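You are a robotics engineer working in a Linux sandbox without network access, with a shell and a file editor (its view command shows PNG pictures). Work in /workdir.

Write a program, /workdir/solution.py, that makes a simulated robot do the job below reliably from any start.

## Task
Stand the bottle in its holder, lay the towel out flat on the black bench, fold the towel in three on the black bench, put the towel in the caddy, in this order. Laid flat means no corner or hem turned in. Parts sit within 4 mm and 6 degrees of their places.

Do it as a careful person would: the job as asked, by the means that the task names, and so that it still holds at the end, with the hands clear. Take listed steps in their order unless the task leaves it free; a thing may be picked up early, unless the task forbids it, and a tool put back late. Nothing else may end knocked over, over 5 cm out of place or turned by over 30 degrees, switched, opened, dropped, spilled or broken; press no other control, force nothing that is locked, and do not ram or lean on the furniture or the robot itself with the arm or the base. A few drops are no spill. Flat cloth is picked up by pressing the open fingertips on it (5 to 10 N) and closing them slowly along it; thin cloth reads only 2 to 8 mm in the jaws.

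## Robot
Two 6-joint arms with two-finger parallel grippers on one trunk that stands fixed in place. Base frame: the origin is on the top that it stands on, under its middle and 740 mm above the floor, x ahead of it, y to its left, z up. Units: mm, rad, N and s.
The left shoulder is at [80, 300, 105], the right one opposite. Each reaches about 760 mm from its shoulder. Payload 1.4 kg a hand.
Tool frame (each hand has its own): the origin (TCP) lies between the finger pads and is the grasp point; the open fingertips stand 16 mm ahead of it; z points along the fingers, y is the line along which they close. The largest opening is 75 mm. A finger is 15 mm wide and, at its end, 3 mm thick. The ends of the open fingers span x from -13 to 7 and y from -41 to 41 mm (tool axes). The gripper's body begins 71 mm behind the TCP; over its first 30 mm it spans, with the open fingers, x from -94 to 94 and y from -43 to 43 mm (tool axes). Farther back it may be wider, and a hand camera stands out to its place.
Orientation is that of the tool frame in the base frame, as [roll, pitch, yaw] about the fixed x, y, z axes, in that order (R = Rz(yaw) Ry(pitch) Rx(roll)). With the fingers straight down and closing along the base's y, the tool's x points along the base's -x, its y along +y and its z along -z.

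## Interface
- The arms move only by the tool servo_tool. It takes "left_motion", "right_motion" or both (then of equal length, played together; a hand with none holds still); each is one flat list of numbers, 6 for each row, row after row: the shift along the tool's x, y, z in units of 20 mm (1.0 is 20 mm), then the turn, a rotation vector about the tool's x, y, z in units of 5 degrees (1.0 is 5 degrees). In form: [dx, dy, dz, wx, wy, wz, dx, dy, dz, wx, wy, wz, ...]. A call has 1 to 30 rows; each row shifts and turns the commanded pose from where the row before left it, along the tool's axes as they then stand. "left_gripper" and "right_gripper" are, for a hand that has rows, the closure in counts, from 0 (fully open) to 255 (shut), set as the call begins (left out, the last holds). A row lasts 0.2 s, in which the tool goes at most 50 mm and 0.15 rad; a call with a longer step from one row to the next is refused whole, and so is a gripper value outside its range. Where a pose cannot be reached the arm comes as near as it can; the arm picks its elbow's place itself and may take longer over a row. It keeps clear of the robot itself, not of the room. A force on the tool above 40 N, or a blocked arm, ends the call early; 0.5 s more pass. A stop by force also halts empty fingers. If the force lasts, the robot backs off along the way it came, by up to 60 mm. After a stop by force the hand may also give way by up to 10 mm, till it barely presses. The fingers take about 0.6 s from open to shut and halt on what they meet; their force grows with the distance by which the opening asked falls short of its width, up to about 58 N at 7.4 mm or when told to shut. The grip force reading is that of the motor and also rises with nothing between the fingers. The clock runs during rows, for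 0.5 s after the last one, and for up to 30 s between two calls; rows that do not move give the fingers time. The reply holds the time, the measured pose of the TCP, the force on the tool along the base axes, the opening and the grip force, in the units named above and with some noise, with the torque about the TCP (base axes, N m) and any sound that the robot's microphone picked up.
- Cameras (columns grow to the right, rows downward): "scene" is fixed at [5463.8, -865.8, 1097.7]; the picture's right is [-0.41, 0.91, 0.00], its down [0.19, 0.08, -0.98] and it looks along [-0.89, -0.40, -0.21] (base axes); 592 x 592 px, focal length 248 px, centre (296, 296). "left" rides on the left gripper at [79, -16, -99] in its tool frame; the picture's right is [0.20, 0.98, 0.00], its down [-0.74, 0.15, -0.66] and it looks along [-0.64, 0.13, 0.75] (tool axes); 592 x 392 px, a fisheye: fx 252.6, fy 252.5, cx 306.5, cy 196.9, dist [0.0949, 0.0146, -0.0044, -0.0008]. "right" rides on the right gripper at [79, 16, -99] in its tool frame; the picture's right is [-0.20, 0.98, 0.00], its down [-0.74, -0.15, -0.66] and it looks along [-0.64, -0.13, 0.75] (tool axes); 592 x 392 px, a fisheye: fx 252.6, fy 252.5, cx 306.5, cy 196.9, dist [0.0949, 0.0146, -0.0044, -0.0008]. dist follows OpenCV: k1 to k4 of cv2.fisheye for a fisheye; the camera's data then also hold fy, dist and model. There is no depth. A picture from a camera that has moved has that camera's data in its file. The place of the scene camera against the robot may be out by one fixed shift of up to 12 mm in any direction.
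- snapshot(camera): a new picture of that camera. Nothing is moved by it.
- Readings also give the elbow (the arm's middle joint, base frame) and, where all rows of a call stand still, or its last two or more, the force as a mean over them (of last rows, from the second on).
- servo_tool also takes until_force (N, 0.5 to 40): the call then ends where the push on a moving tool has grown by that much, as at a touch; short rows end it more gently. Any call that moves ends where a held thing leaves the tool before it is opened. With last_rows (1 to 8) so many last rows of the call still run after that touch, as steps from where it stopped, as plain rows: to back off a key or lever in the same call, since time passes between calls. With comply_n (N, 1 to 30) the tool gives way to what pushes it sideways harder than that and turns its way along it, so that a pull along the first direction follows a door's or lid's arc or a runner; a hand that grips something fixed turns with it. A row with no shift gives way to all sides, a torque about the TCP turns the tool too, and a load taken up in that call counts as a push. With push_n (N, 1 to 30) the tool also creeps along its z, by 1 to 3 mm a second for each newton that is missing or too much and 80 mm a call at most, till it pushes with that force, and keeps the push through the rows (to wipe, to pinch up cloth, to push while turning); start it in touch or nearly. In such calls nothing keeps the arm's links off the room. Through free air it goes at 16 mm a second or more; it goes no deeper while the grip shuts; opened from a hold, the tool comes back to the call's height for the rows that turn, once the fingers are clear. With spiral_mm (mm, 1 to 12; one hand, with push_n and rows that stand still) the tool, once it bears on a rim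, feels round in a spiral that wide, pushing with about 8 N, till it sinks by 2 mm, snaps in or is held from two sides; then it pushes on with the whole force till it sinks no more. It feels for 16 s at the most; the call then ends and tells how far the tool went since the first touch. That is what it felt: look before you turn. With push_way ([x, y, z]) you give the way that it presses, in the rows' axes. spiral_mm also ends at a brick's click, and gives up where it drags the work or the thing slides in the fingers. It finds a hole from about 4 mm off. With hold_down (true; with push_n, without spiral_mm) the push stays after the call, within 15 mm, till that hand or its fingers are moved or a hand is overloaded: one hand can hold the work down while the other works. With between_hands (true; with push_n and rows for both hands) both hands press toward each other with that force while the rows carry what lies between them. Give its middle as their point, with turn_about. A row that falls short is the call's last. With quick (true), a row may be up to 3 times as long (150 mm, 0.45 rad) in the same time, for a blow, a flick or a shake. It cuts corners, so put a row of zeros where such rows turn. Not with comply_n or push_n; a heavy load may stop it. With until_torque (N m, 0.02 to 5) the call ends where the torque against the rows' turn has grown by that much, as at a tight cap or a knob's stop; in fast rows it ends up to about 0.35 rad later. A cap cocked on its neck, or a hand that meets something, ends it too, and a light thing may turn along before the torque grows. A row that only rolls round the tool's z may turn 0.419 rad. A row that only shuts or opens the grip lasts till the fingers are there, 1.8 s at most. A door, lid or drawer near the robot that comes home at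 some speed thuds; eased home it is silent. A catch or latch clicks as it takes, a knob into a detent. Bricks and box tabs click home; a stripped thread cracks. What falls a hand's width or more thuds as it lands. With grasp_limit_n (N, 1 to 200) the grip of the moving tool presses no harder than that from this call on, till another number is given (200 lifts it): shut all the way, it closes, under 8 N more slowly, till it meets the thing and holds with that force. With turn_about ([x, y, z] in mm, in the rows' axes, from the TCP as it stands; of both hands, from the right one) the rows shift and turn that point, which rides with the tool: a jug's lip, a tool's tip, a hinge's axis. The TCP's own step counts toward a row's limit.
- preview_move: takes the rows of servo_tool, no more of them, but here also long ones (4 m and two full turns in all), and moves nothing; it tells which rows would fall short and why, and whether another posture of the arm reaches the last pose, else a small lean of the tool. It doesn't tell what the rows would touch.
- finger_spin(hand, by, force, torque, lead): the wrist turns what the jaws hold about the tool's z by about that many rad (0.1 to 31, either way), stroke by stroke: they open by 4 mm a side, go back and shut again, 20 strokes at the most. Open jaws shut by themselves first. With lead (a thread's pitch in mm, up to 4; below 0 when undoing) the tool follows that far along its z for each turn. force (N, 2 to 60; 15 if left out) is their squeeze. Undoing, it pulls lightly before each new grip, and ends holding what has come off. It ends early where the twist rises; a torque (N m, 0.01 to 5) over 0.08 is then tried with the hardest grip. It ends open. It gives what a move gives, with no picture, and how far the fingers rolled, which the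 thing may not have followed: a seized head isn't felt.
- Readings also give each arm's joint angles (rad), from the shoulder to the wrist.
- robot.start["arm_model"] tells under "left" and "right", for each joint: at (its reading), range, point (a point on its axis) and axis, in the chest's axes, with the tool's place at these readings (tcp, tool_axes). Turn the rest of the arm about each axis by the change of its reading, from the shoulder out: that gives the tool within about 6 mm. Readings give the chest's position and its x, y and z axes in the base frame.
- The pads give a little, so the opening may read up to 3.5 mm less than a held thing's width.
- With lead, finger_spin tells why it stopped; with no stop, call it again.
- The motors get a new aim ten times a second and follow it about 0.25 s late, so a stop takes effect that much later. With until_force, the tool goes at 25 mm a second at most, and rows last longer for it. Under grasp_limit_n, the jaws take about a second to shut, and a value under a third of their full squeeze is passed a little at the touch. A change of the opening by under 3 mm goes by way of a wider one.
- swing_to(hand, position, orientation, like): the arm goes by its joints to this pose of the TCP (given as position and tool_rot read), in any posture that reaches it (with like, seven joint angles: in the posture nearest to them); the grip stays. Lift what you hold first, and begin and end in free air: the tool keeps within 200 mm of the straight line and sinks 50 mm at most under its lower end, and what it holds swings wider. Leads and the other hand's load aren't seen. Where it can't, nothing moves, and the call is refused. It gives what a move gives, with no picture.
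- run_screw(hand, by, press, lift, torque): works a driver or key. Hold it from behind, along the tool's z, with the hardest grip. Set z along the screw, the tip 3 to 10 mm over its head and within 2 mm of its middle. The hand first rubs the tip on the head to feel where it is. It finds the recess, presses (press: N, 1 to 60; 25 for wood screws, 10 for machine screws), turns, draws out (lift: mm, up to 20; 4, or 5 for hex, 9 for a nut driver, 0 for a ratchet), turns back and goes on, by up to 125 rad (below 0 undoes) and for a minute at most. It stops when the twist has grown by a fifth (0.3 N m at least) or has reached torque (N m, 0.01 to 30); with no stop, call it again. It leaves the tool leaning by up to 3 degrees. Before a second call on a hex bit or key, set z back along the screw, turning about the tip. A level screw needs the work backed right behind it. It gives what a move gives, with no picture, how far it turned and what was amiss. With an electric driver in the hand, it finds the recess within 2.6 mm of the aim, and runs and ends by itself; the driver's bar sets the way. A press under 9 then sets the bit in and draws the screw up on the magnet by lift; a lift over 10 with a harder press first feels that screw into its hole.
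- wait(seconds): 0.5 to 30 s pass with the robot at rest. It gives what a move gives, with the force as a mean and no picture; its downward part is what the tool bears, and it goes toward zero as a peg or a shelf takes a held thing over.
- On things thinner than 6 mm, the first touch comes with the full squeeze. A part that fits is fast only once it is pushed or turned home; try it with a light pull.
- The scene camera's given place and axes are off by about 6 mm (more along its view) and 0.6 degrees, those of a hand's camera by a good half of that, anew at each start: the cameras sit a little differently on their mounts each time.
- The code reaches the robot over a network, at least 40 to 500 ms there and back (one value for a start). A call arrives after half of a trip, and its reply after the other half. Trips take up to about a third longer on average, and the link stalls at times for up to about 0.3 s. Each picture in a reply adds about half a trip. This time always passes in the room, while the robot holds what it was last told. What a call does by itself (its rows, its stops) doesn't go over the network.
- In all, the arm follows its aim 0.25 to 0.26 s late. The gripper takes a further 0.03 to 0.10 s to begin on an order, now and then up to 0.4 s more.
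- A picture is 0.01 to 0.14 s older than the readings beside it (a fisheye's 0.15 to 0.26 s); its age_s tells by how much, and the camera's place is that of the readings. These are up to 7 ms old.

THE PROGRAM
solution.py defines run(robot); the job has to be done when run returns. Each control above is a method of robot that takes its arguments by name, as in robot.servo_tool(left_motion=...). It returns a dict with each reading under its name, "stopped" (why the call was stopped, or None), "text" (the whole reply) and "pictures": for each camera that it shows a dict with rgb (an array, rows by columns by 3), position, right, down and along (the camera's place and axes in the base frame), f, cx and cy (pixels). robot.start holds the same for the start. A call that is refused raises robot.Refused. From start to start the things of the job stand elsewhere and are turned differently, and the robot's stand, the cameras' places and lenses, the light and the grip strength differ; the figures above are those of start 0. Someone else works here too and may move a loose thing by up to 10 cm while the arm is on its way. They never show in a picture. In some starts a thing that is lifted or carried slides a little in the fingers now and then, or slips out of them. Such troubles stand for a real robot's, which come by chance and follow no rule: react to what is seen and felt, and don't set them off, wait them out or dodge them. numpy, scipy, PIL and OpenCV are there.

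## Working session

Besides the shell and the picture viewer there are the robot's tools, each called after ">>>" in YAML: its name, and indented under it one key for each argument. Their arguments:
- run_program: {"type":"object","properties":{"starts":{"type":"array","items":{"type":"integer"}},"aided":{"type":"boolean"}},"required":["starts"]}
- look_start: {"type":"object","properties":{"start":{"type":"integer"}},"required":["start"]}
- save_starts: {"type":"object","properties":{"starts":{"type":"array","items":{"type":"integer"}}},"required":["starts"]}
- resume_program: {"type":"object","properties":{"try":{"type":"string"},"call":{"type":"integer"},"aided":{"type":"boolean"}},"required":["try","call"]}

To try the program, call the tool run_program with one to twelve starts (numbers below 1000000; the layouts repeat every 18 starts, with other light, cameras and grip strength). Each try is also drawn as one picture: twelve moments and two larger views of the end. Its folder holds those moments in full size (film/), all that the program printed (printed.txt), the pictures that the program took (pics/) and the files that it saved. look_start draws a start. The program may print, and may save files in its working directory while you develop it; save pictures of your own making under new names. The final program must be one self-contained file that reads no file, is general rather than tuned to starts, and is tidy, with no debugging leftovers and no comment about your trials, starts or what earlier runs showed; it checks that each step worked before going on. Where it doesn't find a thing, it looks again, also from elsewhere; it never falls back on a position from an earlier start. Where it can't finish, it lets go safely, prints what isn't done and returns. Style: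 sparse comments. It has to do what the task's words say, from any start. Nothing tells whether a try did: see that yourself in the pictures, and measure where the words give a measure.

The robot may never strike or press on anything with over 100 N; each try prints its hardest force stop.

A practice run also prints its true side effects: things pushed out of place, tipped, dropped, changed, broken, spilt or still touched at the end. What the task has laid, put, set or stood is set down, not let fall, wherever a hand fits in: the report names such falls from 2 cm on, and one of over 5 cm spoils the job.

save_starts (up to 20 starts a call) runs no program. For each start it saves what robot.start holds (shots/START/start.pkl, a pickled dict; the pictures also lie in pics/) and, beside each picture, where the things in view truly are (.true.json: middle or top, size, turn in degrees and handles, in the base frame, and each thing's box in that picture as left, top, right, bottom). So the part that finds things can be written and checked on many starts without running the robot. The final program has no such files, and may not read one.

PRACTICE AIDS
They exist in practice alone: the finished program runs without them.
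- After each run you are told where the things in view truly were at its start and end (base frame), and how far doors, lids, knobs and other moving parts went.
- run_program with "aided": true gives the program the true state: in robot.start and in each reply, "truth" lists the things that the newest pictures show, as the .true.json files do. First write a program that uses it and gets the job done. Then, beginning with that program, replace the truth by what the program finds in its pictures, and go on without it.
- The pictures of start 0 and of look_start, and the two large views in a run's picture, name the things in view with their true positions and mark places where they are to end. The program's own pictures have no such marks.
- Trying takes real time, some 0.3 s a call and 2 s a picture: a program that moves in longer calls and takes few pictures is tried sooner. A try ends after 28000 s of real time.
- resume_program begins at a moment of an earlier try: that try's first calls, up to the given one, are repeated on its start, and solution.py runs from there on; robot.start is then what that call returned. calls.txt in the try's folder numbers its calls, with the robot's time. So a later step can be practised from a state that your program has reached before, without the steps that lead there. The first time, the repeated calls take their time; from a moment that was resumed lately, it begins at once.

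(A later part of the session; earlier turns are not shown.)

```bash
cd /workdir/dev; sed -n 352,380p p1_core.py; cat p4_cloth.py p5_flat.py
```

```text
                np.add.at(H, np.ix_(index, index), J.T @ (J * weight[:, None]))
                np.add.at(slope, index, J.T @ (weight * miss.ravel()))
                agreed += np.sum(norm(miss) < 1 / 250)
            self.values = self.values - np.linalg.solve(H, slope)
            for view, (index, _) in zip(self.views, motions):
                view.arm.errors, view.play = np.split(self.values[index], [18])
                view.place()
        return agreed


# ---------------------------------------------------------------- motion

def between(a, b, t):
    return a[0] + (b[0] - a[0]) * t, turn(turn_of(b[1] @ a[1].T) * t) @ a[1]


def steps_for(a, b, pace):
    shift = (b[0] - b[1] @ TIP) - (a[0] - a[1] @ TIP)
    return max(norm(shift) / pace, norm(b[0] - a[0]) / pace, norm(turn_of(b[1] @ a[1].T)) / 0.13)


class Rig:
    """Both arms, moved and read in calibrated coordinates."""

    def __init__(self, robot):
        self.robot, self.now = robot, robot.start
        self.arms = {hand: Arm(robot.start, hand) for hand in HANDS}
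        self.sent = {hand: self.read(hand) for hand in HANDS}  # joint readings last asked for
        self.adrift = set(HANDS)  # hands whose commanded pose is only roughly known


# ---------------------------------------------------------------- handling cloth

def hover(rig, spots, height, width):
    """Bring the fingertips over these (place, tool axes)."""
    rig.swing({hand: rig.arms[hand].solve(eased(rig.arms[hand], (at(p, height), R))) for hand, (p, R) in spots.items()},
              dict.fromkeys(spots, width), still=1)


def approachable(rig, spots, height, slack):
    """Whether the hands can come down on these (place, tool axes) from a height."""
    try:
        return rig.clear({hand: [eased(rig.arms[hand], (at(p, height), R)), (at(p, 5), R)]
                          for hand, (p, R) in spots.items()}, slack)
    except Trouble:
        return False


def press(rig, spots, newtons, strokes=None, height=0):
    """Set the fingertips down at these (place, tool axes), then draw them through the strokes' shifts."""
    rig.move({hand: [(at(p, height + 18), R)] for hand, (p, R) in spots.items()}, 20, still=1)
    aims = {hand: p + np.clip(p - rig.pose(hand)[0][:2], -8, 8) for hand, (p, R) in spots.items()}
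    down = rig.plan({hand: [(at(aims[hand], height - 1), R)] for hand, (_, R) in spots.items()}, 10)
    along = down and rig.plan({hand: [(at(aims[hand] + shift, height - 1), R) for shift in (strokes[hand] if strokes else [0])]
                               for hand, (_, R) in spots.items()}, 7, {hand: down[hand][-1] for hand in spots})
    if not along:
        raise Trouble("a place on the towel is out of reach")
    rig.play({hand: down[hand] + [rig.arms[hand].pushing(q, -UP * newtons[hand]) for q in down[hand][-1:] * 2 + along[hand]]
              for hand in spots}, still=1)


def lift_off(rig, hands, height=45):
    """Take the push off without sliding, and rise."""
    poses = {hand: rig.pose(hand) for hand in hands}
    rig.move({hand: [raised(pose, 4), eased(rig.arms[hand], (at(pose[0], height), pose[1]))]
              for hand, pose in poses.items()}, 20)


def holding(rig, hand):
    return 0.25 < rig.width(hand) < 20


def check_hold(rig):
    if not all(holding(rig, hand) for hand in rig.laden):
        raise Trouble("the towel is not in the fingers")


def pinch(rig, spots, height=0):
    press(rig, spots, dict.fromkeys(spots, 7), height=height)
    rig.grip(dict.fromkeys(spots, 0), 8, grasp_limit_n=200)
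    rig.laden = set(spots)
    note("pinched", [rig.width(hand) for hand in spots])
    check_hold(rig)


def release(rig, width):
    rig.grip(dict.fromkeys(rig.laden, width))
    rig.laden = set()


def lower_towel(rig, site):
    """Bring the pinched towel back over the free bench and down onto it."""
    poses = {hand: rig.pose(hand) for hand in rig.laden}
    for hand, (point, R) in poses.items():
        if point[1] * SIDE[hand] > 300 and point[2] > 35:
            arm = rig.arms[hand]
            place = arm.base + unit(point[:2] - arm.base) * max(300, norm(point[:2] - arm.base))
            up = eased(arm, (at(place, HANG_HEIGHT), R))
            back = eased(arm, (at(site.home, HANG_HEIGHT), turn(UP * (heading(site.home - arm.base) - heading(place - arm.base))) @ R))
            rig.move({hand: [up] + circling(arm, up, back)})
            poses[hand] = back
    if max(point[2] for point, _ in poses.values()) > 35:
        places = {hand: np.clip(point[:2], [190, -190], [min(site.front - 170, 330), 190]) for hand, (point, _) in poses.items()}
        rig.move({hand: [eased(rig.arms[hand], (at(places[hand], 25), R))] for hand, (_, R) in poses.items()}, 24)
    rig.laden = set()


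def see_towel(rig, site):
    """The towel from above, with more views for as long as a part of it is hidden."""
    rig.swing(dict.fromkeys(HANDS, OVERVIEW), dict.fromkeys(HANDS, 0), still=2)
    site.views = [rig.look(hand) for hand in HANDS]
    rig.laden = {view.hand for view in site.views if holding(rig, view.hand) and red_in_fingers(view)}
    if rig.laden:
        raise Trouble("the towel clings to the fingers")
    towel, more = Towel(site.views), look_round(rig, [OVER_MIDDLE])
    while not towel.whole() and len(site.views) < 8:
        site.views.append(next(more))
        towel = Towel(site.views)
    tw(rig, 'look'); mark(rig, 'look')
    if towel.area < 0.08:
        raise Trouble("the towel is not to be seen on the bench")
    site.towel = towel
    return towel


def work_axes(arm, place, yaw, lean):
    """Tool axes about this heading for work at a place on the bench, or None."""
    for swerve in (0, 15, -15, 35, -35):
        for leant in (lean, min(33, lean + 10), max(3, lean - 7)):
            R = facing(yaw + swerve * DEG, leant * DEG)
            joints = [arm.solve((at(place, z), R), margin=0.06) for z in (0, 25)]
            if all(q is not None for q in joints) and norm(place - arm.base) > 160 + leant and arm.mast_gap(joints[0]) > 8:
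                return R
    return None


class Corner:
    """A corner of the towel, and how a hand pinches the hem beside it."""

    def __init__(self, tip, outward, toward):
        self.tip, self.outward, self.axes = tip, outward, None
        side = np.sign(left_of(-outward) @ toward)
        self.along, self.inward = (way(heading(-outward) + k * side * 45 * DEG) for k in (1, -1))
        self.yaw = heading(toward) + np.clip(wrapped(heading(self.along) - heading(toward)), -0.3, 0.3)

    def place(self):
        return self.tip + 14 * self.along + 8 * self.inward


def spots_of(corners):
    return {hand: (corner.place(), corner.axes) for hand, corner in corners.items()}


def hem_grips(rig, ends):
    """For the two (tip, outward) ends of a hem, each hand's Corner; None if the hands cannot take them."""
    ends = sorted(ends, key=lambda end: -end[0][1])
    span = ends[1][0] - ends[0][0]
    if abs(span[1]) < 0.45 * norm(span):
        return None
    corners = {hand: Corner(*end, span * SIDE[hand]) for hand, end in zip(HANDS, ends)}
    least = np.interp(norm(span) - 28, [100, 150, 210, 265], [29, 22, 14, 7])
    for more in ((0, 0), (6, 6), (-6, 12), (12, -6), (12, 12), (20, 20)):
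        for (hand, corner), extra in zip(corners.items(), more):
            corner.axes = work_axes(rig.arms[hand], corner.place(), corner.yaw, min(33, least + extra))
        if all(corner.axes is not None for corner in corners.values()) and approachable(rig, spots_of(corners), 70, 8):
            return corners
    return None


def take_hem(rig, corners, within=35):
    """Pinch a hem at both ends, after a close look at each."""
    hover(rig, spots_of(corners), 70, 40)
    for hand, corner in corners.items():
        tip = Towel([rig.look(hand)]).tip_near(corner.tip, corner.outward, within)
        note("corner", hand, corner.tip, tip)
        if tip is None:
            raise Trouble("the towel's corner is not where it was")
        corner.tip = tip
    pinch(rig, spots_of(corners))


def within_reach(rig, hand, place):
    for centre, room in ((rig.arms[hand].base, 175), (0, 125)):
        place = centre + unit(place - centre) * max(room, norm(place - centre))
    return place


def hands_for(place):
    return HANDS if place[1] > 0 else HANDS[::-1]


def stroke(rig, tracks, newtons):
    """Draw shut fingers over the towel, each hand along its places. Tells whether the arms had room for it."""
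    starts, ends, shifts = {}, {}, {}
    for hand, places in tracks.items():
        arm, places = rig.arms[hand], np.array([within_reach(rig, hand, place) for place in places])
        apart = np.array(tracks.get(other(hand), 3 * places - 2 * arm.base)) - places
        radial = heading(places.mean(0) - arm.base)
        yaw = radial + np.clip(wrapped(heading(apart.mean(0)) - radial), -1, 1)
        lean = np.clip(norm(places - arm.base).min() - 170, 3, np.interp(norm(apart).min(), [130, 270], [28, 10]))
        R = eased(arm, (at(max(places, key=lambda p: norm(p - arm.base)), 18), facing(yaw, lean * DEG)))[1]
        starts[hand], ends[hand] = ((p - R[:2, 0] * min(5, lean / 2), R) for p in places[[0, -1]])
        shifts[hand] = places[1:] - places[0]
    if not (approachable(rig, starts, 50, 6) and approachable(rig, ends, 20, 3)):
        return False
    hover(rig, starts, 50, 0)
    press(rig, starts, newtons, shifts)
    note("stroked", {hand: (np.array(tracks[hand]).round().astype(int).tolist(), rig.pose(hand)[0]) for hand in tracks})
    lift_off(rig, tracks)
    return True


# ---------------------------------------------------------------- laying the towel flat

ROUNDS = 24


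def pair(x, half, z, lean):
    """Both hands' poses on a hem that runs across the bench."""
    return {hand: (np.array([x, SIDE[hand] * half, z]), facing(-SIDE[hand] * 90 * DEG, lean * DEG)) for hand in HANDS}


def move_pair(rig, poses, pace=30, still=0):
    rig.move({hand: [eased(rig.arms[hand], pose[hand]) for pose in poses] for hand in HANDS}, pace, still=still)


def pull_taut(rig, x):
    """Raise the pinched hem and part the hands until it holds them back. Gives half their distance."""
    reached = min(norm(rig.pose("left")[0] - rig.pose("right")[0]) / 2, 130)
    move_pair(rig, [{hand: raised(rig.pose(hand), 25) for hand in HANDS},
                    pair(x, reached, 70, np.interp(reached, [60, 110], [32, 18]))], 20)
    for half in [half for half in (103, 118, 133, 148) if half > reached + 5]:
        move_pair(rig, [pair(x, half, 70, 18)], 10, still=2)
        reached = (rig.pose("left")[0][1] - rig.pose("right")[0][1]) / 2
        if reached < half - 8:
            break
    check_hold(rig)
    return reached


def spread(rig, site, corners):
    """Hang the towel taut from one hem and lay it down, trailing toward the robot."""
    take_hem(rig, corners)
    left, right = corners["left"], corners["right"]
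    flipped = left_of(right.tip - left.tip) @ (left.inward + right.inward) < 0
    x, near = np.clip((left.tip[0] + right.tip[0]) / 2, 240, 380), np.clip(site.front - 285, 152, 175)
    half, run = pull_taut(rig, x) + 4, min(375, site.front + 20 - near)
    lean = np.interp(half, [80, 100, 135], [28, 20, 9])
    move_pair(rig, [pair((x + near + run) / 2, half, 190, lean + 5), pair(near + run, half, 315, lean)], still=2)
    path = [(run, 0, np.interp(run, [265, 380], [240, 295])), (265, 0, 240), (140, 0, 130), (30, 4, 25), (0, 7, 8)]
    move_pair(rig, [pair(near + ahead, half - slack, z, lean) for ahead, slack, z in path], 24, still=1)
    note("laid", "flipped" if flipped else "straight", round(half), round(lean)); tw(rig, 'laid')
    release(rig, 16 if flipped else 36)
    if flipped:
        move_pair(rig, [pair(near - 18, half - 4, 10, lean)], 10)
    lift_off(rig, HANDS, 110)


def wipe_out(rig, sheet, gap):
    """Wipe a turned-over hem outward, along the weave, while the other hand holds the towel."""
    parts = sheet.axes @ gap.inward
    k = int(abs(parts[1]) > 2 * abs(parts[0]))
    into = sheet.axes[k] * np.sign(parts[k])
    line = np.clip(sheet.local(gap.edge), 11 - sheet.half, sheet.half - 11)
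    line[k] = -np.sign(parts[k]) * sheet.half[k]
    rim = sheet.point(line)
    start = rim + into * max((gap.edge + gap.inward * (gap.depth - 6) - rim) @ into, 28)
    aside = -sheet.axes[1 - k] * np.sign(line[1 - k])
    for offset in (0, 40, 80):
        for distance in (230, 270):
            held = rim + into * distance + aside * offset
            for hand in hands_for(1.5 * start - held):
                if stroke(rig, {hand: [start, rim - into * 25], other(hand): [held, held]}, {hand: 1.5, other(hand): 7}):
                    return
    raise Trouble("an edge of the towel is out of reach")


def flatten(rig, sheet, gap):
    """Open the fingers on the towel: the inner one holds it while the outer one sweeps a raised edge down."""
    place, opening = gap.edge + gap.inward * (gap.depth + 6), 2 * gap.depth + 12
    for hand in hands_for(place):
        arm = rig.arms[hand]
        radial = heading(place - arm.base)
        R = work_axes(arm, place, radial + wrapped(heading(gap.inward) + np.pi / 2 - radial, np.pi), 4)
        if R is None:
            continue
        spots = {hand: (place, tipped(R, -gap.inward, 4 * DEG))}
        if approachable(rig, spots, 50, 10):
            hover(rig, spots, 50, 0)
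            press(rig, spots, {hand: 4})
            point, R = arm.pose(rig.aim(hand))
            rig.move({hand: [(point - at(gap.inward, 0) * opening * 0.6, R)]}, 20, {hand: opening}, still=1)
            return lift_off(rig, [hand])
    raise Trouble("an edge of the towel is out of reach")


def drag(rig, towel, centre):
    """Draw the towel by its leading side toward this place."""
    points = PLANE[shrunk(towel.mask, 18)][::50, :2]
    for ahead in (60, 0, -60) if len(points) else ():
        start = points[np.argmin(norm(points - towel.centre - unit(centre - towel.centre) * ahead))]
        for hand in hands_for(start):
            if stroke(rig, {hand: [start, start + centre - towel.centre]}, {hand: 2}):
                return
    raise Trouble("the towel is out of reach")


def slide(rig, towel, centre, angle):
    """Slide the towel's middle to this place with both hands, turning it by the angle."""
    shift, steps = centre - towel.centre, np.linspace(0, 1, 2 + int(abs(angle) / 0.3))
    room = PLANE[shrunk(towel.mask, 28)][::20, :2] - towel.centre
    for ahead in (50 * unit(shift)[0] * (abs(angle) < 0.5), 0, 50) if len(room) else ():
        tracks = {}
        for hand in HANDS:
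            grip = room[np.argmin(norm(room - [ahead, 0] - SIDE[hand] * 110 * way(np.pi / 2 - angle / 2)))]
            tracks[hand] = np.array([towel.centre + shift * t + turn(UP * angle * t)[:2, :2] @ grip for t in steps])
            tracks[hand][-1] += 6 * unit(tracks[hand][-1] - tracks[hand][-2])
        if stroke(rig, tracks, dict.fromkeys(HANDS, 2)):
            return
    drag(rig, towel, centre)


def misplaced(rig, site, sheet, slack=0):
    room = min(norm(corner - rig.arms[hand].base) for hand, corner in zip(HANDS, sheet.corners))
    beyond = sheet.towel.outline[:, 0].max() - min(site.front + 1, 500)
    return max(162 - room, beyond, abs(sheet.yaw) / DEG - 9, abs(sheet.centre[1]) - 40) > slack


def open_out(rig, site, towel):
    """Lay a crumpled towel out from its best hem, or bring it where the hands have room."""
    hems = towel.hems()[:8]
    for quality, *ends in hems:
        if quality < 0.5 * hems[0][0] and norm(towel.centre - site.home) > 40:
            break
        corners = hem_grips(rig, [(towel.outline[i], outward) for _, i, outward in ends])
        if corners:
            return spread(rig, site, corners)
    note("drag", towel.centre)
    drag(rig, towel, site.home)


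def lay_anew(rig, site, sheet):
    """Lay a mostly open towel again from a sound hem, turning that to the far side if need be. Tells whether it did."""
    near, right, far, left = map(sheet.worst, range(4))
    note("sides", np.array([near, right, far, left]))
    if min(near, far) > 45 and min(left, right) < 0.6 * min(near, far):
        angle = (np.pi / 2 if right < left else -np.pi / 2) - sheet.yaw
        slide(rig, sheet.towel, np.minimum(site.home, [site.front - 175, 0]), angle)
        return False
    corners = hem_grips(rig, [sheet.tip(k) for k in ((0, 1) if far > max(45, near) else (2, 3))])
    if corners:
        spread(rig, site, corners)
    else:
        slide(rig, sheet.towel, site.home, -sheet.yaw)
    return bool(corners)


class Smoothing:
    """What has been tried on the towel's faults since it was last laid, and what is left to try."""

    def __init__(self, allowance):
        self.treated, self.slides, self.allowance = [], 0, allowance

    def failures(self, sheet, gap):
        return sum(norm(gap.edge - sheet.centre - place) < 50 and gap.depth > 0.7 * before for place, before in self.treated)

    def remedy(self, sheet, gap, rolled):
        """The next thing to do about a fault, or None."""
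        if gap.depth < 20:
            remedies = [flatten] if gap.depth < 10.5 else [flatten, wipe_out, flatten]
        else:
            remedies = [wipe_out] * 2 if sheet.local(gap.edge)[0] < -50 and (rolled or gap.depth < 38) else []
        return (remedies[self.failures(sheet, gap):] + [None])[0]

    def choose(self, sheet):
        """The (remedy, fault) to try next; (None, None) if the towel is flat, and no remedy if it has to be laid anew."""
        faults = sheet.faults()
        rolled = [gap for gap in faults if gap.depth > 20 and gap.inward @ sheet.axes[0] > 0.9]
        options = [(self.remedy(sheet, gap, rolled), gap) for gap in rolled + faults]
        options = [(remedy, gap) for remedy, gap in options if remedy or gap.depth > self.allowance]
        return min(options, key=lambda option: option[0] is flatten, default=(None, None))


def lay_flat(rig, site):
    smoothing = Smoothing(12)
    for _ in range(ROUNDS):
        try:
            towel = see_towel(rig, site)
            if towel.area < 0.6:
                smoothing = Smoothing(12)
                note("ACT open")
                open_out(rig, site, towel)
                continue
            sheet = Sheet(towel)
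            remedy, gap = smoothing.choose(sheet)
            if gap and not remedy:
                note("ACT again", round(gap.depth))
                if lay_anew(rig, site, sheet):
                    smoothing = Smoothing(min(16, smoothing.allowance + 2))
            elif smoothing.slides < 3 and misplaced(rig, site, sheet, 15 if gap else 0):
                smoothing.slides += 1
                note("ACT slide", sheet.centre, round(sheet.yaw / DEG))
                slide(rig, towel, site.home + towel.centre - sheet.centre, -sheet.yaw)
            elif gap:
                note("ACT", remedy.__name__.split("_")[0], round(gap.depth), gap.edge)
                smoothing.treated.append((gap.edge - sheet.centre, gap.depth))
                remedy(rig, sheet, gap)
            else:
                note("ACT flat")
                return
        except Trouble as trouble:
            print("laying the towel out:", trouble)
            let_go(rig, site)
    raise Trouble("the towel does not lie flat")
```

```bash
cd /workdir/dev; cat p3_bottle.py
```

```text
# ---------------------------------------------------------------- the work place

class Site:
    """What is known of the bench: its front edge, the holder, the towel, and which hand serves the caddy."""

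    def __init__(self, rig):
        self.views, self.towel = survey(rig), None
        self.front = bench_front(self.views)
        self.home = np.array([min(self.front - TOWEL / 2 - 6, 305), 0])
        self.holder = find_holder(self.views)
        if self.holder is None:
            self.find_holder(rig)
        self.main, self.helper = HANDS if self.holder[1] > 0 else HANDS[::-1]

    def find_holder(self, rig):
        for view in look_round(rig, (OVER_SIDE, OVER_MIDDLE)):
            holder = holder_in(view)
            if holder is not None:
                self.holder = holder[:2]
                return view
        raise Trouble("the holder is not to be seen")


def other(hand):
    return HANDS[1 - HANDS.index(hand)]


def look_from(rig, hand, posture):
    if rig.pose(other(hand))[0][1] * SIDE[hand] > -330 or min(rig.pose(h)[0][2] for h in HANDS) < 200:
        rig.swing({other(hand): ASIDE, hand: PARKED})
    rig.swing({hand: posture}, {hand: 0}, still=2)
    return rig.look(hand)


def look_round(rig, postures, hands=HANDS):
    """Views from these postures, then from others near them."""
    for shift in (0, -0.35, 0.35):
        for posture in postures:
            for hand in hands:
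                yield look_from(rig, hand, posture + [shift, 0, 0, 0, 0, 0])
    rig.swing({hand: ASIDE for hand in HANDS})


def raised(pose, height):
    return pose[0] + UP * height, pose[1]


def eased(arm, pose, toward=None):
    """The pose, leant as far as the wrist needs: toward a direction, or else away from the arm's base."""
    for lean in range(0, 80, 3):
        leant = pose[0], tipped(pose[1], pose[0][:2] - arm.base if toward is None else toward, lean * DEG)
        if arm.solve(leant, margin=0.08) is not None:
            return leant
    if toward is None:
        raise Trouble("a place is out of reach")
    return eased(arm, (pose[0], tipped(pose[1], toward, 20 * DEG)))


def circling(arm, a, b):
    """Poses from a to b that keep to an arc round the arm's base."""
    ra, rb = a[0][:2] - arm.base, b[0][:2] - arm.base
    sweep = heading(rb) - heading(ra)
    back = turn(-UP * sweep)
    level = at(arm.base, 0) + back @ (b[0] - at(arm.base, 0)), back @ b[1]
    poses = []
    for t in np.linspace(0, 1, int(abs(sweep) / 0.25) + 2)[1:]:
        (point, R), on = between(a, level, t), turn(UP * sweep * t)
        poses.append((at(arm.base, 0) + on @ (point - at(arm.base, 0)), on @ R))
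    return poses


# ---------------------------------------------------------------- the bottle

CARRY_HEIGHT = 74.0
LAST_RESORT = 1000
Grip = namedtuple("Grip", "hand yaw lean")


def bottle_grip(bottle, grip):
    R = facing(grip.yaw, grip.lean)
    return bottle.foot + (65 * UP if bottle.stands() else 55 * bottle.axis + 4 * UP) + R @ TIP, R


def standoff(pose, distance=90):
    return pose[0] + unit(1.3 * UP - pose[1][:, 2]) * distance, pose[1]


def can_stand(axis):
    """Whether a bottle held with its axis this way, in tool axes, can be stood on the bench."""
    return axis[0] < 0.2 and axis[2] < -0.53


def grips_on(rig, hand, bottle, room):
    """The (cost, grip, route) of each way in which this arm reaches the bottle, cheapest first."""
    arm, options = rig.arms[hand], []
    if bottle.stands():
        grips = [(abs(swerve) + cost, Grip(hand, heading(bottle.foot[:2] - arm.base) + swerve * DEG, lean * DEG))
                 for lean, cost in ((30, 0), (20, 30), (45, LAST_RESORT)) for swerve in range(-75, 76, 15)]
    else:
        grips = [(2 * abs(lean), Grip(hand, heading(bottle.axis) + yaw, lean * DEG))
                 for yaw in (0, np.pi) for lean in range(-45, 46, 10)]
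    for cost, grip in grips:
        pose = point, R = bottle_grip(bottle, grip)
        route = [standoff(pose), standoff(pose, 45), raised(pose, CARRY_HEIGHT), pose]
        joints = [arm.solve(p) for p in route]
        if all(q is not None for q in joints) and point[2] - 87 * R[2, 2] - 94 * abs(R[2, 0]) > 14:
            gap = min(map(arm.mast_gap, joints))
            if gap > room:
                options.append((cost + 3 * max(0, 50 - gap) + LAST_RESORT * (not can_stand(bottle.axis @ R)), grip, route))
    return sorted(options, key=lambda option: option[0])


def choose_grip(rig, site, bottle, failed):
    """The best grip that is in reach and unlike those that failed; by the caddy's hand if that has room."""
    def fresh(grip):
        return not any(grip.hand == old.hand and grip.lean == old.lean and abs(wrapped(grip.yaw - old.yaw)) < 8 * DEG
                       for old in failed)

    for last_resort in (False, True):
        for hand, room in ((site.main, 35), (site.helper, 5), (site.main, 5)):
            options = [(grip, route) for cost, grip, route in grips_on(rig, hand, bottle, room)
                       if (cost >= LAST_RESORT) == last_resort and fresh(grip)][:14]
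            if options:
                rig.swing({hand: PARKED if rig.pose(hand)[0][2] > 200 else rig.aim(hand), other(hand): ASIDE})
            for slack in (16, 6):
                for grip, route in options:
                    if rig.clear({hand: route}, slack):
                        return grip
    failed.clear()
    raise Trouble("the bottle is out of reach")


class Held:
    """The bottle in a hand; foot and axis are in the tool's axes, from the fingertips."""

    def __init__(self, rig, hand, foot, axis):
        self.rig, self.hand = rig, hand
        tip, R = rig.pose(hand)
        self.foot, self.axis = R.T @ (foot - tip), R.T @ axis

    def felt(self):
        return 34 < self.rig.width(self.hand) < 46

    def check(self):
        """Measure how the bottle sits in the fingers now."""
        if not self.felt():
            raise Trouble("the bottle is not in the fingers")
        view = self.rig.look(self.hand)
        tip, R = self.rig.pose(self.hand)
        axis, side = R @ self.axis, R[:, 1]
        ahead, still = np.cross(side, axis), np.zeros(3)
        for doubt in (1, 2.5):
            bottle = Bottle(view, tip + R @ self.foot, axis,
                            [np.r_[ahead * 4 * doubt, still], np.r_[axis * 5 * doubt, still], np.r_[side * 2, still],
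                             np.r_[-ahead * 6.5, ahead * 0.1] * doubt, np.r_[-side * 1.3, side * 0.02]])
            if bottle.strength > 0.42:
                self.foot, self.axis = R.T @ (bottle.foot - tip), R.T @ bottle.axis
                return view
        raise Trouble("the bottle is not seen in the fingers")

    def where(self):
        tip, R = self.rig.pose(self.hand)
        return tip + R @ self.foot

    def uprightness(self):
        return self.rig.pose(self.hand)[1][2] @ self.axis

    def pose(self, foot, yaw=None, lying=False):
        """The hand's pose that has the bottle upright, or lying, with its foot there."""
        R = self.rig.pose(self.hand)[1]
        axis = R @ self.axis
        aim = unit(at(axis, 0)) if lying else UP
        R = turn(np.cross(axis, aim) / np.sinc(np.arccos(min(1, axis @ aim)) / np.pi)) @ R
        if yaw is not None:
            R = turn(UP * wrapped(yaw + np.pi / 2 - heading(R[:, 1]))) @ R
        return foot - R @ self.foot, R

    def over(self, place):
        arm = self.rig.arms[self.hand]
        return eased(arm, self.pose(at(place, CARRY_HEIGHT), heading(place - arm.base)))

    def carry(self, place):
        rig, hand, arm = self.rig, self.hand, self.rig.arms[self.hand]
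        rig.anchor([hand])
        lifted, over = eased(arm, self.pose(at(self.where(), CARRY_HEIGHT))), self.over(place)
        rig.move({hand: [lifted]}, 20)
        rig.settle({hand: lifted}, 8)
        rig.move({hand: circling(arm, lifted, over)}, still=1)
        return self.check()

    def turn_up(self, place):
        self.hover(90)
        self.rig.swing({self.hand: self.rig.arms[self.hand].solve(self.over(place))}, pace=25, still=1)

    def lower(self, place, heights):
        for height in heights:
            self.rig.move({self.hand: [self.pose(at(place, height))]}, 10, still=1, exact=True)

    def hover(self, height):
        """Go straight up or down till the bottle's lowest point is at this height."""
        rig, pose, upright = self.rig, self.rig.pose(self.hand), self.uprightness()
        lowest = self.where()[2] + min(0, CAP_HEIGHT * upright) - BOTTLE_RADIUS * np.sqrt(max(0, 1 - upright ** 2))
        rig.move({self.hand: [eased(rig.arms[self.hand], raised(pose, height - lowest))]}, 15, still=1, exact=True)

    def release(self):
        rig, hand = self.rig, self.hand
        rig.grip({hand: 66})
        rig.move({hand: [standoff(rig.pose(hand), 35), eased(rig.arms[hand], standoff(rig.pose(hand)))]}, 20, still=1)
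        rig.grip({hand: OPENING}, 2)
        return rig.look(hand)


def take_bottle(rig, bottle, grip):
    """Close in on the bottle, looking at it on the way. Gives it as held, or None and what was seen in its stead."""
    hand, pose = grip.hand, bottle_grip(bottle, grip)
    rig.swing({hand: rig.arms[hand].solve(standoff(pose))}, {hand: OPENING}, still=2)
    for distance, allowed in ((45, 15), (20, 8)):
        before, bottle = bottle, bottle_in(rig.look(hand), bottle)
        if not bottle or norm((bottle.foot - before.foot)[:2]) > allowed or bottle.axis @ before.axis < 0.97:
            rig.move({hand: [standoff(pose)]})
            return None, bottle
        bottle.foot[2] *= not bottle.stands()
        pose = bottle_grip(bottle, grip)
        rig.move({hand: [standoff(pose, distance)]}, 20, still=1, exact=distance < 45)
    rig.move({hand: [pose]}, 10, still=1, exact=True)
    rig.settle({hand: pose}, 3)
    rig.grip({hand: 0}, 6, grasp_limit_n=35)
    held = Held(rig, hand, bottle.foot, bottle.axis)
    if bottle.stands() or not held.felt():
        held.check()
    return held, None


def free_spot(rig, site, held, hands):
    """A bare place on the bench for the held bottle, which these hands reach."""
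    spots = grid(140, site.front - 70, -340, 341, 10.0).reshape(-1, 3)[:, :2]
    reach = np.array([norm(spots - rig.arms[hand].base) for hand in hands])
    cloth = towel_points(site.views)
    gap = norm(spots[:, None] - cloth[::max(1, len(cloth) // 500)]).min(1) if len(cloth) else np.full(len(spots), 99.0)
    least = np.interp(-held.axis[2], [0.55, 0.8], [370, 250]) if can_stand(held.axis) else 280
    fine = (norm(spots - rig.arms[held.hand].base) > least) & (reach.min(0) > 250) & (reach.max(0) < 530)
    fine &= (norm(spots) > 230) & (gap > 45)
    if not fine.any():
        raise Trouble("there is no free place on the bench")
    cost = norm(spots - held.where()[:2]) + 0.5 * reach.max(0) + 8 * np.maximum(0, 90 - gap)
    return spots[fine][np.argmin(cost[fine])]


def lay_down(held, place):
    """Lay a fallen bottle across the arm's reach, from where it can be stood up."""
    rig, hand, arm = held.rig, held.hand, held.rig.arms[held.hand]
    radial = heading(place - arm.base)
    for yaw in sorted(radial + np.array([-90, 90]) * DEG, key=lambda yaw: left_of(way(yaw)) @ -rig.pose(hand)[1][:2, 1]):
        R = held.pose(0, yaw, lying=True)[1]
        route = [eased(arm, (at(place, z), R)) for z in (100, 30)]
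        if rig.clear({hand: route}):
            rig.swing({hand: arm.solve(route[0])}, pace=25)
            rig.move({hand: route[1:]}, 20, still=1)
            return held.hover(-1)
    raise Trouble("the bottle cannot be laid down")


def set_down(rig, site, held, hands):
    """Put the bottle on the free bench, standing if the grip allows it. Gives it as it is then seen."""
    place = free_spot(rig, site, held, hands)
    if not can_stand(held.axis):
        held.hover(55)
        lay_down(held, place)
        return bottle_in(held.release())
    if held.uprightness() < 0.9:
        held.turn_up(place)
    else:
        held.carry(place)
    held.lower(place, (25, 8, -1))
    for _ in range(2):
        if held.where()[2] > 2:
            held.lower(place, [-2])
    return standing_bottle(held.release(), 0, place)


def insert(rig, site, held):
    for _ in range(4):
        holder = holder_in(held.carry(site.holder))
        if holder is None:
            raise Trouble("the holder is not where it was")
        moved, site.holder = norm(holder[:2] - site.holder), holder[:2]
        if moved > 15:
            continue
        rim = holder[2]
        held.lower(holder, (rim + 16, rim + 6))
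        rig.settle({held.hand: held.pose(at(holder, rim + 4))}, 2)
        held.lower(holder, (rim - 14, rim - RIM + FLOOR - 2))
        if held.where()[2] < rim - 20:
            held.lower(holder, [rim - RIM + FLOOR - 2])
            held.check()
        if held.where()[2] < rim - RIM + FLOOR + 5:
            return standing_bottle(held.release(), FLOOR, holder)
    raise Trouble("the bottle does not go into the holder")


def locate_bottle(rig, site):
    site.views = []
    for view in look_round(rig, (OVER_MIDDLE, OVER_SIDE), (site.main, site.helper)):
        site.views.append(view)
        holder, bottle = holder_in(view), bottle_in(view)
        if holder is not None:
            site.holder = holder[:2]
        if bottle:
            return bottle
    raise Trouble("the bottle is not to be seen")


def stand_bottle(rig, site):
    bottle, failed = find_bottle(site.views), []
    for _ in range(12):
        grip = held = None
        try:
            bottle = bottle or locate_bottle(rig, site)
            note("seen", bottle.foot, bottle.axis * 100, round(bottle.strength, 2), site.holder, thing(rig, 'bottle') and (thing(rig, 'bottle')['centre'], thing(rig, 'bottle').get('tilt')))
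            if bottle.stands() and norm(bottle.foot[:2] - site.holder) < 8:
                return
            stood, grip = bottle.stands(), choose_grip(rig, site, bottle, failed)
            note("grip", grip.hand, round(grip.yaw / DEG), round(grip.lean / DEG))
            held, bottle = take_bottle(rig, bottle, grip)
            if held and stood and grip.hand == site.main and grip.lean < 40 * DEG:
                bottle = insert(rig, site, held)
            elif held:
                bottle = set_down(rig, site, held, HANDS if stood else [grip.hand])
        except Trouble as trouble:
            print("standing the bottle:", trouble)
            bottle = None
            if grip and not held:
                failed.append(grip)
            let_go(rig, site, held)
    raise Trouble("the bottle is not in its holder")


def let_go(rig, site, held=None):
    """Put down what the hands hold and lift them clear."""
    for last in (False, True):
        try:
            if held and held.felt() and last:
                held.hover(0)
            elif held and held.felt():
                set_down(rig, site, held, [held.hand])
            elif rig.laden:
                lower_towel(rig, site)
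        except Trouble as trouble:
            print("letting go:", trouble)
    rig.grip({hand: 60 for hand in HANDS})
    rig.laden.clear()
    for hand in sorted(HANDS, key=lambda hand: -SIDE[hand] * rig.pose(hand)[0][1]) * 2:
        withdraw(rig, hand)


def withdraw(rig, hand):
    """Lift the hand clear: back along its fingers or, where the robot's body is in the way, outward first."""
    arm = rig.arms[hand]
    for outward in (0, 40, 40):
        point, R = rig.pose(hand)
        if point[2] < 120:
            point = point + (at(unit(point[:2] - arm.base) * outward, 8) if outward else -40 * R[:, 2])
            with suppress(Trouble):
                rig.move({hand: [eased(arm, (at(point, z), R)) for z in (point[2], 140)]}, 20)
    try:
        rig.swing({hand: ASIDE})
    except Trouble:
        rig.jump(hand, ASIDE)
```

```bash
cd /workdir/dev; cat p2_sight.py p2_towel.py
```

```text
# ---------------------------------------------------------------- finding the hard things

BOTTLE_RADIUS, CAP_HEIGHT = 21.0, 99.0
RIM, FLOOR, HOLDER_INNER, HOLDER_OUTER = 42.0, 4.0, 23.0, 27.0
CADDY_HALF, HOLDER_PLACE, DIVIDER, BAY = np.array([173.5, 108.5]), np.array([40.0, 80.0]), 48.0, -30.0


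def channels(rgb):
    return np.moveaxis(np.asarray(rgb, np.float32), -1, 0)


def blueness(rgb):
    r, g, b = channels(rgb)
    return (b - r) / (b + 25)


def orangeness(rgb):
    r, g, b = channels(rgb)
    return np.minimum(r - b, 2.6 * np.minimum(g - b, r - g)) / (r + 20)


def redness(rgb):
    r, g, b = channels(rgb)
    return (r - np.maximum(g, b) - 0.5 * abs(g - b)) / (r + 15)


def red_in_fingers(view):
    tip, R = view.arm.pose(view.q)
    round_tip = tip + grid(-12, 13, -12, 13, 3.0, 6.0) @ R.T
    return np.mean(redness(view.sample(view.rgb, round_tip)) > 0.36) > 0.3


def blobs(mask, least):
    """The (column, row) pixels of each connected patch."""
    count, labels, stats, _ = cv2.connectedComponentsWithStats(mask.astype(np.uint8))
    return [np.argwhere(labels == k)[:, ::-1] for k in range(1, count) if stats[k, cv2.CC_STAT_AREA] >= least]


def solid_angle(view, pixels):
    ray = view.local_ray(pixels)
    return norm(np.cross(view.local_ray(pixels + [1, 0]) - ray, view.local_ray(pixels + [0, 1]) - ray)).sum()


def on_bench(point):
    return -200 < point[0] < 700 and abs(point[1]) < 850


def best_fit(score, start, spread, rounds=12, count=300):
    """Random search that narrows down, from coarse to fine edges. Gives the values and their score."""
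    rng = np.random.default_rng(0)
    mean, scatter = np.array(start, float), np.diag(np.square(spread) + 1e-9)
    for blunt in np.geomspace(3, 0.8, rounds):
        tries = mean + rng.standard_normal((count, len(mean))) @ np.linalg.cholesky(scatter).T
        top = tries[np.argsort(score(tries, blunt))[-count // 12:]]
        mean, scatter = top.mean(0), 0.7 * np.cov(top.T) + 0.3 * scatter
    return mean, score(mean[None], 1.5)[0]


class Bottle:
    """The bottle's foot and axis, fitted to its edges in one picture."""

    # Edge points as (height, radius, angle from the side facing the camera, the way into the blue).
    RINGS = np.array([(z, r, a * DEG, into) for z, r, into in ((62.5, 21, 1), (69.3, 21, -1), (92, 11.3, 1), (0.7, 19, 0))
                      for a in range(-48, 49, 12)])
    FLANKS = np.array([(z, r, side, into) for side in (-1, 1) for r, into, heights in
                       ((21, 0, range(6, 50, 5)), (11.3, 1, range(94, 105, 2))) for z in heights])

    def __init__(self, view, foot, axis, freedom):
        """freedom: rows of (shift of the foot, change of the axis) along which the guess may be out."""
        self.view, self.guess, self.freedom = view, np.r_[foot, axis], np.array(freedom, float)
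        smooth = blur(view.rgb, 0.7)
        self.image = np.dstack([np.log(smooth + 8), np.clip(blueness(smooth), 0.1, 0.5) / 0.4])
        values, self.strength = best_fit(self.score, np.zeros(len(freedom)), np.ones(len(freedom)))
        pose = self.guess + values @ self.freedom
        self.foot, self.axis = pose[:3], unit(pose[3:])

    def stands(self):
        return self.axis[2] > 0.97

    def edges(self, poses, blunt):
        foot, axis = poses[:, None, :3], unit(poses[:, None, 3:])
        side = np.cross(axis, self.view.eye - foot)
        front, graze = np.cross(unit(side), axis), np.arccos(np.minimum(self.FLANKS[:, 1] / norm(side), 1))
        spec = np.vstack([self.RINGS, self.FLANKS])
        angle = np.hstack([np.tile(self.RINGS[:, 2], (len(poses), 1)), self.FLANKS[:, 2] * graze])[..., None]
        out = front * np.cos(angle) + unit(side) * np.sin(angle)
        points = foot + axis * spec[:, :1] + out * spec[:, 1:2]
        ring = (np.arange(len(spec)) < len(self.RINGS))[:, None]
        inward = np.where(ring, axis * np.where(spec[:, 3:] < 0, -1, 1), -out) * blunt
        return points + inward, points - inward, spec[:, 3] != 0

    def score(self, values, blunt):
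        inside, outside, blue = self.edges(self.guess + values @ self.freedom, blunt)
        step = self.view.sample(self.image, inside) - self.view.sample(self.image, outside)
        fits = np.where(blue, step[..., 3], 0.7 * np.tanh(norm(step[..., :3]) * 1.5))
        return fits.mean(1) - 0.002 * np.sum(values ** 2, 1)


def caps(view):
    """Rays to blue patches that could be the bottle's cap, with their distance judged by size."""
    mask = (blueness(blur(view.rgb, 0.7)) > 0.4) & view.lens
    found = []
    for pixels in blobs(grown(shrunk(mask, 1), 1), 25):
        spread = np.linalg.eigvalsh(np.cov(pixels.T))
        if spread[1] < 4 * spread[0] and len(pixels) > 0.85 * 4 * np.pi * np.sqrt(spread.prod()):
            found.append((unit(view.ray(pixels).mean(0)), np.sqrt(420 / solid_angle(view, pixels))))
    return found


def cap_at(view, ray, distance, height):
    """The point of the ray that suits both the cap's size and its height, or None."""
    gains = np.array([ray[2] / 4, 8 / distance])
    aims = np.array([(height - view.eye[2]) / 4, 8])
    reach = gains @ aims / (gains @ gains)
    cap = view.eye + ray * reach
    return cap if on_bench(cap) and norm(gains * reach - aims) < 3 else None


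def standing_bottle(view, floor=0.0, expected=None):
    places = [cap_at(view, ray, distance, floor + CAP_HEIGHT) for ray, distance in caps(view)] + [expected]
    found = [Bottle(view, at(p, floor), UP, np.eye(6)[:3] * [[5], [5], [1]]) for p in places if p is not None]
    least = 0.19 if expected is None else 0.33
    return max((b for b in found if b.strength > least), key=lambda b: b.strength, default=None)


def fallen_bottle(view, expected=None):
    """The bottle if it lies on the bench or leans on something."""
    guesses = [(expected.foot, expected.axis)] if expected else []
    white = blur(np.log(view.rgb.min(2) + 8), 1.5)
    for ray, distance in caps(view):
        for tilt in (90 * DEG, 58 * DEG):
            cap = cap_at(view, ray, distance, BOTTLE_RADIUS * np.sin(tilt) + CAP_HEIGHT * np.cos(tilt))
            if cap is not None:
                axes = np.array([at(way(yaw * DEG) * np.sin(tilt), np.cos(tilt)) for yaw in range(0, 360, 6)])
                axis = axes[view.sample(white, cap - axes[:, None] * np.arange(45, 90, 5)[:, None]).mean(1).argmax()]
                guesses.append((cap - axis * CAP_HEIGHT, axis))
    found = []
    for foot, axis in guesses:
        side, still = unit(np.cross(UP, axis)), np.zeros(3)
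        sight = view.eye - foot
        up = np.cross(axis, side) * (0.01 if axis[2] < 0.15 else 0.12)
        found.append(Bottle(view, foot, axis, [(6, 0, 0, 0, 0, 0), (0, 6, 0, 0, 0, 0), np.r_[unit(sight) * 2, still],
                                               np.r_[-side * 10, side * 0.1], np.r_[still, up]]))
    return max((b for b in found if b.strength > 0.3 and b.axis[2] < 0.8), key=lambda b: b.strength, default=None)


def bottle_in(view, expected=None):
    """The bottle on the bench in one picture, standing or fallen, or None."""
    upright = expected and expected.stands()
    standing = standing_bottle(view, 0, expected.foot if upright else None)
    fallen = fallen_bottle(view, None if upright else expected)
    return fallen if fallen and (not standing or fallen.strength > standing.strength + 0.08) else standing


def consensus(sightings, within):
    """The weighted middle of the largest cluster of (place, weight), or None."""
    if not sightings:
        return None
    places, weights = (np.array(column) for column in zip(*sightings))
    close = norm(places[:, None] - places) < within
    best = close[np.argmax(close.sum(1) + weights / weights.sum())]
    return np.average(places[best], 0, weights[best])


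def trust(view, point):
    sight = point - view.eye
    return (sight[2] / (sight @ sight)) ** 2


def holder_in(view):
    """The middle of the holder's rim in one picture, or None."""
    smooth = blur(view.rgb, 0.6)
    orange = np.clip((orangeness(smooth) - 0.15) / 0.45, 0, 1)
    angles = np.arange(0, 360, 8) * DEG
    out = np.stack([np.cos(angles), np.sin(angles), 0 * angles], -1)

    def score(centres, blunt):
        beyond = unit(centres[0, :2] - view.eye[:2]) @ out[:, :2].T
        ways = np.vstack([out[beyond > -0.3], -out[beyond < -0.2]])
        edge = centres[:, None] + np.vstack([out[beyond > -0.3] * HOLDER_OUTER, out[beyond < -0.2] * HOLDER_INNER])
        step = view.sample(orange, edge - ways * blunt) - view.sample(orange, edge + ways * blunt)
        return step.mean(1) - 0.002 * (centres[:, 2] - RIM) ** 2

    found = [(None, 0.25)]
    for pixels in blobs(grown((orange > 0.7) & view.lens, 1), 40):
        points = view.ground(pixels, RIM)[:, :2]
        ahead = unit(points.mean(0) - view.eye[:2])
        across = np.array([-ahead[1], ahead[0]])
        middle = ahead * (np.max(points @ ahead) - HOLDER_OUTER) + across * np.mean(points @ across)
        if on_bench(middle) and 40 < np.ptp(points @ across) < 75:
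            found.append(best_fit(score, at(middle, RIM), [5, 5, 1.5]))
    return max(found, key=lambda fit: fit[1])[0]


def find_bottle(views):
    """The standing bottle, at the place on which most views agree, or None."""
    bottles = [bottle for bottle in map(standing_bottle, views) if bottle]
    if not bottles:
        return None
    bottles[0].foot = at(consensus([(b.foot[:2], trust(b.view, b.foot)) for b in bottles], 20), 0)
    return bottles[0]


def find_holder(views):
    rims = [(holder_in(view), view) for view in views]
    return consensus([(rim[:2], trust(view, rim)) for rim, view in rims if rim is not None], 15)


def towel_points(views):
    plane = grid(-60, 640, -420, 421, 4.0, 8.0)
    seen = sum(view.sample(view.free, plane) for view in views)
    red = sum(view.sample(view.free & (redness(view.rgb) > 0.33), plane) for view in views)
    return plane[red > 0.5 * seen + 0.1][:, :2]


class Caddy:
    """The caddy's pose, from the bright top edges of its walls."""

    def __init__(self, view, holder):
        plane = grid(holder[0] - 330, holder[0] + 330, holder[1] - 330, holder[1] + 330, 1.0, RIM - 2)
        level = np.log(view.sample(view.rgb.mean(2), plane) + 10)
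        ridges = np.clip(blur(level, 1.5) - blur(level, 5), -0.1, 0.1) * shrunk(view.sample(view.free, plane) > 0.99, 5)
        t = np.linspace(-1, 1, 60)[:, None]
        walls = np.vstack([t * [CADDY_HALF[0], 0] + [0, y] for y in (-CADDY_HALF[1], DIVIDER, CADDY_HALF[1])]
                          + [t * [0, CADDY_HALF[1]] + [x, 0] for x in (-CADDY_HALF[0], CADDY_HALF[0])])

        def best(yaws, shifts):
            fits = []
            for yaw in yaws:
                R = turn(UP * yaw)[:2, :2]
                cells = (walls - HOLDER_PLACE) @ R.T + shifts[:, None] + 330
                scores = cv2.remap(ridges, cells[..., ::-1].astype(np.float32), None, cv2.INTER_LINEAR).mean(1)
                fits.append((scores.max(), yaw, holder + shifts[scores.argmax()] - R @ HOLDER_PLACE))
            return max(fits, key=lambda fit: fit[0])

        yaw = best(np.arange(0, 360, 1.5) * DEG, grid(-9, 10, -9, 10, 3)[..., :2].reshape(-1, 2))[1]
        self.strength, yaw, centre = best(yaw + np.arange(-2, 2.1, 0.25) * DEG,
                                          grid(-10, 11, -10, 11, 1)[..., :2].reshape(-1, 2))
        self.view, self.holder, self.bay = view, holder, centre + BAY * way(yaw + np.pi / 2)
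        self.axes = np.array([way(wrapped(yaw, np.pi) + k * np.pi / 2) for k in (0, 1)])  # along the bay, and across


def bench_front(views):
    """How far ahead the black bench reaches."""
    strip = grid(250, 760, -220, 220, 2.0)
    off, seen = np.zeros(len(strip)), np.zeros(len(strip))
    for view in views:
        colours = view.sample(view.rgb, strip)
        shown = (view.sample(view.free, strip) > 0.99) & (redness(colours) < 0.25)
        if shown[:60].sum() > 500:
            level = np.median(colours[:60][shown[:60]].mean(1))
            off += np.sum(shown & (colours.mean(2) > 1.45 * level), 1)
            seen += shown.sum(1)
    beyond = np.convolve(off > 0.6 * seen, np.ones(7), "same") >= 4
    return strip[np.argmax(beyond) if beyond.any() else -1, 0, 0]


# ---------------------------------------------------------------- seeing the towel

TOWEL = 297.0
PLANE = grid(-80, 680, -480, 480, 1.0, 1.5)
Gap = namedtuple("Gap", "depth edge inward")  # how far the cloth falls short of a point, where it ends, the way there


def cells(points):
    return tuple(np.clip(np.round(points[..., :2] - PLANE[0, 0, :2]).astype(int), 0, np.array(PLANE.shape[:2]) - 1).T)


def meeting(outline, corner, sides, within=25):
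    """Where the outline's two edges would meet that run along these sides from about this corner."""
    offsets, normals, shifts = outline - corner, [], []
    for side in sides:
        along, normal = offsets @ unit(side), left_of(unit(side))
        stretch = offsets[(along > within + 10) & (along < min(within + 65, norm(side) - 20)) & (abs(offsets @ normal) < within)]
        normals.append(normal)
        shifts.append(np.median(stretch @ normal) if len(stretch) else 0)
    return corner + np.linalg.solve(normals, shifts)


class Towel:
    """The towel's outline on the bench, anticlockwise in steps of 1 mm; each part from its sharpest view."""

    def __init__(self, views):
        total, weights = 0, 0
        for view in views:
            smooth = blur(view.rgb, 0.6)
            red = redness(smooth) * view.lens
            shade = np.log(smooth[..., 0] + 5)
            shade -= np.median(shade[red > 0.36]) if np.any(red > 0.36) else 0
            trusted = np.clip(cv2.distanceTransform(np.pad(view.free, 1).astype(np.uint8), cv2.DIST_L2, 3)[1:-1, 1:-1] / 12, 0, 1)
            layers = view.sample(np.dstack([red, shade, trusted]), PLANE)
            weight = (layers[..., 2] + 1e-4) * (400 * view.eye[2] / np.sum((PLANE - view.eye) ** 2, 2)) ** 6
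            total, weights = total + layers * weight[..., None], weights + weight
        red, shade, trusted = np.moveaxis(total / weights[..., None], 2, 0)
        self.views, self.seen, self.mask = views, trusted > 0.05, red > 0.36
        contours = cv2.findContours(self.mask.astype(np.uint8), cv2.RETR_EXTERNAL, cv2.CHAIN_APPROX_NONE)[0]
        contour = max(contours, key=cv2.contourArea, default=None)
        self.area = 0 if contour is None else cv2.contourArea(contour) / TOWEL ** 2
        self.found = self.area > 0.03
        if self.found:
            self.mask = cv2.drawContours(np.zeros(self.mask.shape, np.uint8), [contour], 0, 1, -1) > 0
            self.centre = PLANE[self.mask][:, :2].mean(0)
            points = gaussian_filter1d(PLANE[contour[:, 0, 1], contour[:, 0, 0], :2], 2, 0, mode="wrap")
            run = np.r_[0, np.cumsum(norm(np.diff(points, axis=0)))]
            self.outline = np.stack([np.interp(np.arange(0, run[-1]), run, c) for c in points.T], 1)
            self.inside = shrunk(self.mask, 5)
            self.creases = np.hypot(*np.gradient(blur(shade, 1.5))) * self.inside
            self.rough = blur(self.creases, 25) / (blur(self.inside, 25) + 1e-3)
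            self.hidden = ~self.seen[cells(self.outline)]

    def whole(self):
        return self.found and self.area > 0.1 and not self.hidden.any()

    def corners(self):
        """Jutting points as (quality, index, outward direction), best first."""
        def arms(step):
            return [unit(np.roll(self.outline, k, 0) - self.outline) for k in (step, -step)]

        doubt = 0
        for step, ideal, leeway in ((10, 105, 25), (22, 95, 22), (40, 92, 35)):
            back, on = arms(step)
            angle = np.arctan2(on[:, 0] * back[:, 1] - on[:, 1] * back[:, 0], np.sum(on * back, 1)) % (2 * np.pi)
            doubt = doubt + ((angle / DEG - ideal) / leeway) ** 2
        outward = -unit(sum(arms(22)))
        rough = self.rough[cells(self.outline - outward * 18)]
        sharp = np.where(self.hidden, 0, 1 / (1 + doubt))
        peaks = np.flatnonzero((sharp == maximum_filter1d(sharp, 41, mode="wrap")) & (sharp > 0.06))
        quality = np.sqrt(sharp) / (1 + (rough / 0.008) ** 2)
        return sorted([(quality[i], i, outward[i]) for i in peaks], key=lambda corner: -corner[0])

    def hems(self):
        """Pairs of corners that may be the ends of one hem, as (quality, corner, next corner), best first."""
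        corners, pairs = self.corners(), []
        smoother = self.centre - np.average(PLANE[self.mask][:, :2], 0, self.creases[self.mask] + 1e-3)
        smoother /= max(norm(smoother), 12)
        for a in corners:
            for b in corners:
                length = (b[1] - a[1]) % len(self.outline)
                span = self.outline[b[1]] - self.outline[a[1]]
                if norm(span) > 80 and length < 1.25 * TOWEL and length < len(self.outline) / 2:
                    square = (0.5 - 0.5 * min(unit(span) @ a[2] + 0.4, 1)) * (0.5 + 0.5 * max(unit(span) @ b[2] - 0.4, -1))
                    facing_out = unit(span)[::-1] * [1, -1] @ smoother
                    pairs.append((np.sqrt(a[0] * b[0]) * min(1, square / 0.3) * np.exp(1.2 * facing_out), a, b))
        return sorted(pairs, key=lambda pair: -pair[0])

    def tip_near(self, place, outward, within=35):
        """The outline's farthest point this way round a place, or None if it is no corner."""
        near = np.flatnonzero(norm(self.outline - place) < within) if self.found else []
        if len(near):
            reach = self.outline[near] @ outward
            top = near[reach > reach.max() - 1.5]
            tip = self.outline[top].mean(0)
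            if norm(tip - place) < within - 6 and not self.hidden[top].all():
                return tip
        return None


class Sheet:
    """The rectangle of this depth, a little skewed if need be, that fits the towel's smooth edges."""

    def __init__(self, towel, depth=TOWEL):
        self.towel, self.half, points = towel, np.array([depth, TOWEL]) / 2, towel.outline[::3]

        def outside(poses):
            (x, y), yaw, skew = np.moveaxis(points - poses[:, None, :2], 2, 0), poses[:, 2:3], poses[:, 3:]
            return np.maximum(abs(x * np.cos(yaw) + y * np.sin(yaw)) - self.half[0],
                              abs(y * np.cos(yaw + skew) - x * np.sin(yaw + skew)) - self.half[1])

        def score(poses, blunt):
            out = outside(poses)
            return np.mean(sound / (1 + (out / (2.5 * blunt)) ** 2) - np.maximum(0, out - 2) / 5 - 8 * poses[:, 3:] ** 2, 1)

        steps = unit(np.roll(points, 5, 0) - points)
        sound = 1 / (1 + (towel.rough[cells(points + 15 * steps[:, ::-1] * [1, -1])] / 0.004) ** 2)
        sound /= sound.mean()
        yaw = np.angle(np.sum((steps @ [1, 1j]) ** 4)) / 4
        smoother = unit(np.average(points, 0, sound) - points.mean(0))
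        pose = max((best_fit(score, np.r_[towel.centre + shift * smoother, yaw, 0], [10, 10, 0.05, 0.03], count=150)
                    for shift in (-14, 8)), key=lambda fit: fit[1])[0]
        self.centre, self.yaw = pose[:2], pose[2]
        self.misfit = np.percentile(abs(outside(pose[None])), 95)
        self.axes = np.array([way(self.yaw + pose[3]), way(self.yaw + np.pi / 2)])
        self.corners = self.point(np.array([[-1, 1], [-1, -1], [1, -1], [1, 1]]) * self.half)  # from the near left

    def point(self, local):
        return self.centre + np.asarray(local) @ self.axes

    def local(self, point):
        return (point - self.centre) @ np.linalg.inv(self.axes)

    def side(self, k):
        """Points along the near, right, far or left side, with both of its corners."""
        return np.linspace(self.corners[k], self.corners[(k + 1) % 4], 5)

    def meeting(self, k):
        return meeting(self.towel.outline, self.corners[k], self.corners[[k - 1, (k + 1) % 4]] - self.corners[k])

    def gap(self, point):
        distance = norm(self.towel.outline - point)
        edge = self.towel.outline[distance < distance.min() * 1.03 + 0.5].mean(0)
        return Gap(0 if self.towel.mask[cells(point)] else distance.min(), edge, unit(edge - point))

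    def worst(self, k):
        return max(self.gap(point).depth for point in self.side(k))

    def faults(self):
        """Where a hem or a corner stands up or is turned in, worst first."""
        found = []
        for k in range(4):
            corner, *hem = map(self.gap, self.side(k)[:-1])
            corner = corner if corner.depth > 25 else self.gap(self.meeting(k))
            found += [gap for gap in hem if gap.depth > 9] + [corner] * bool(corner.depth > 7.3)
        return sorted(found, key=lambda gap: -gap.depth)

    def tip(self, k):
        """The towel's corner nearest to the rectangle's, and its outward direction."""
        outward = np.sign(self.local(self.corners[k])) @ self.axes / np.sqrt(2)
        reach = self.towel.outline @ outward
        return self.towel.outline[reach > reach.max() - 1.5].mean(0), outward
```

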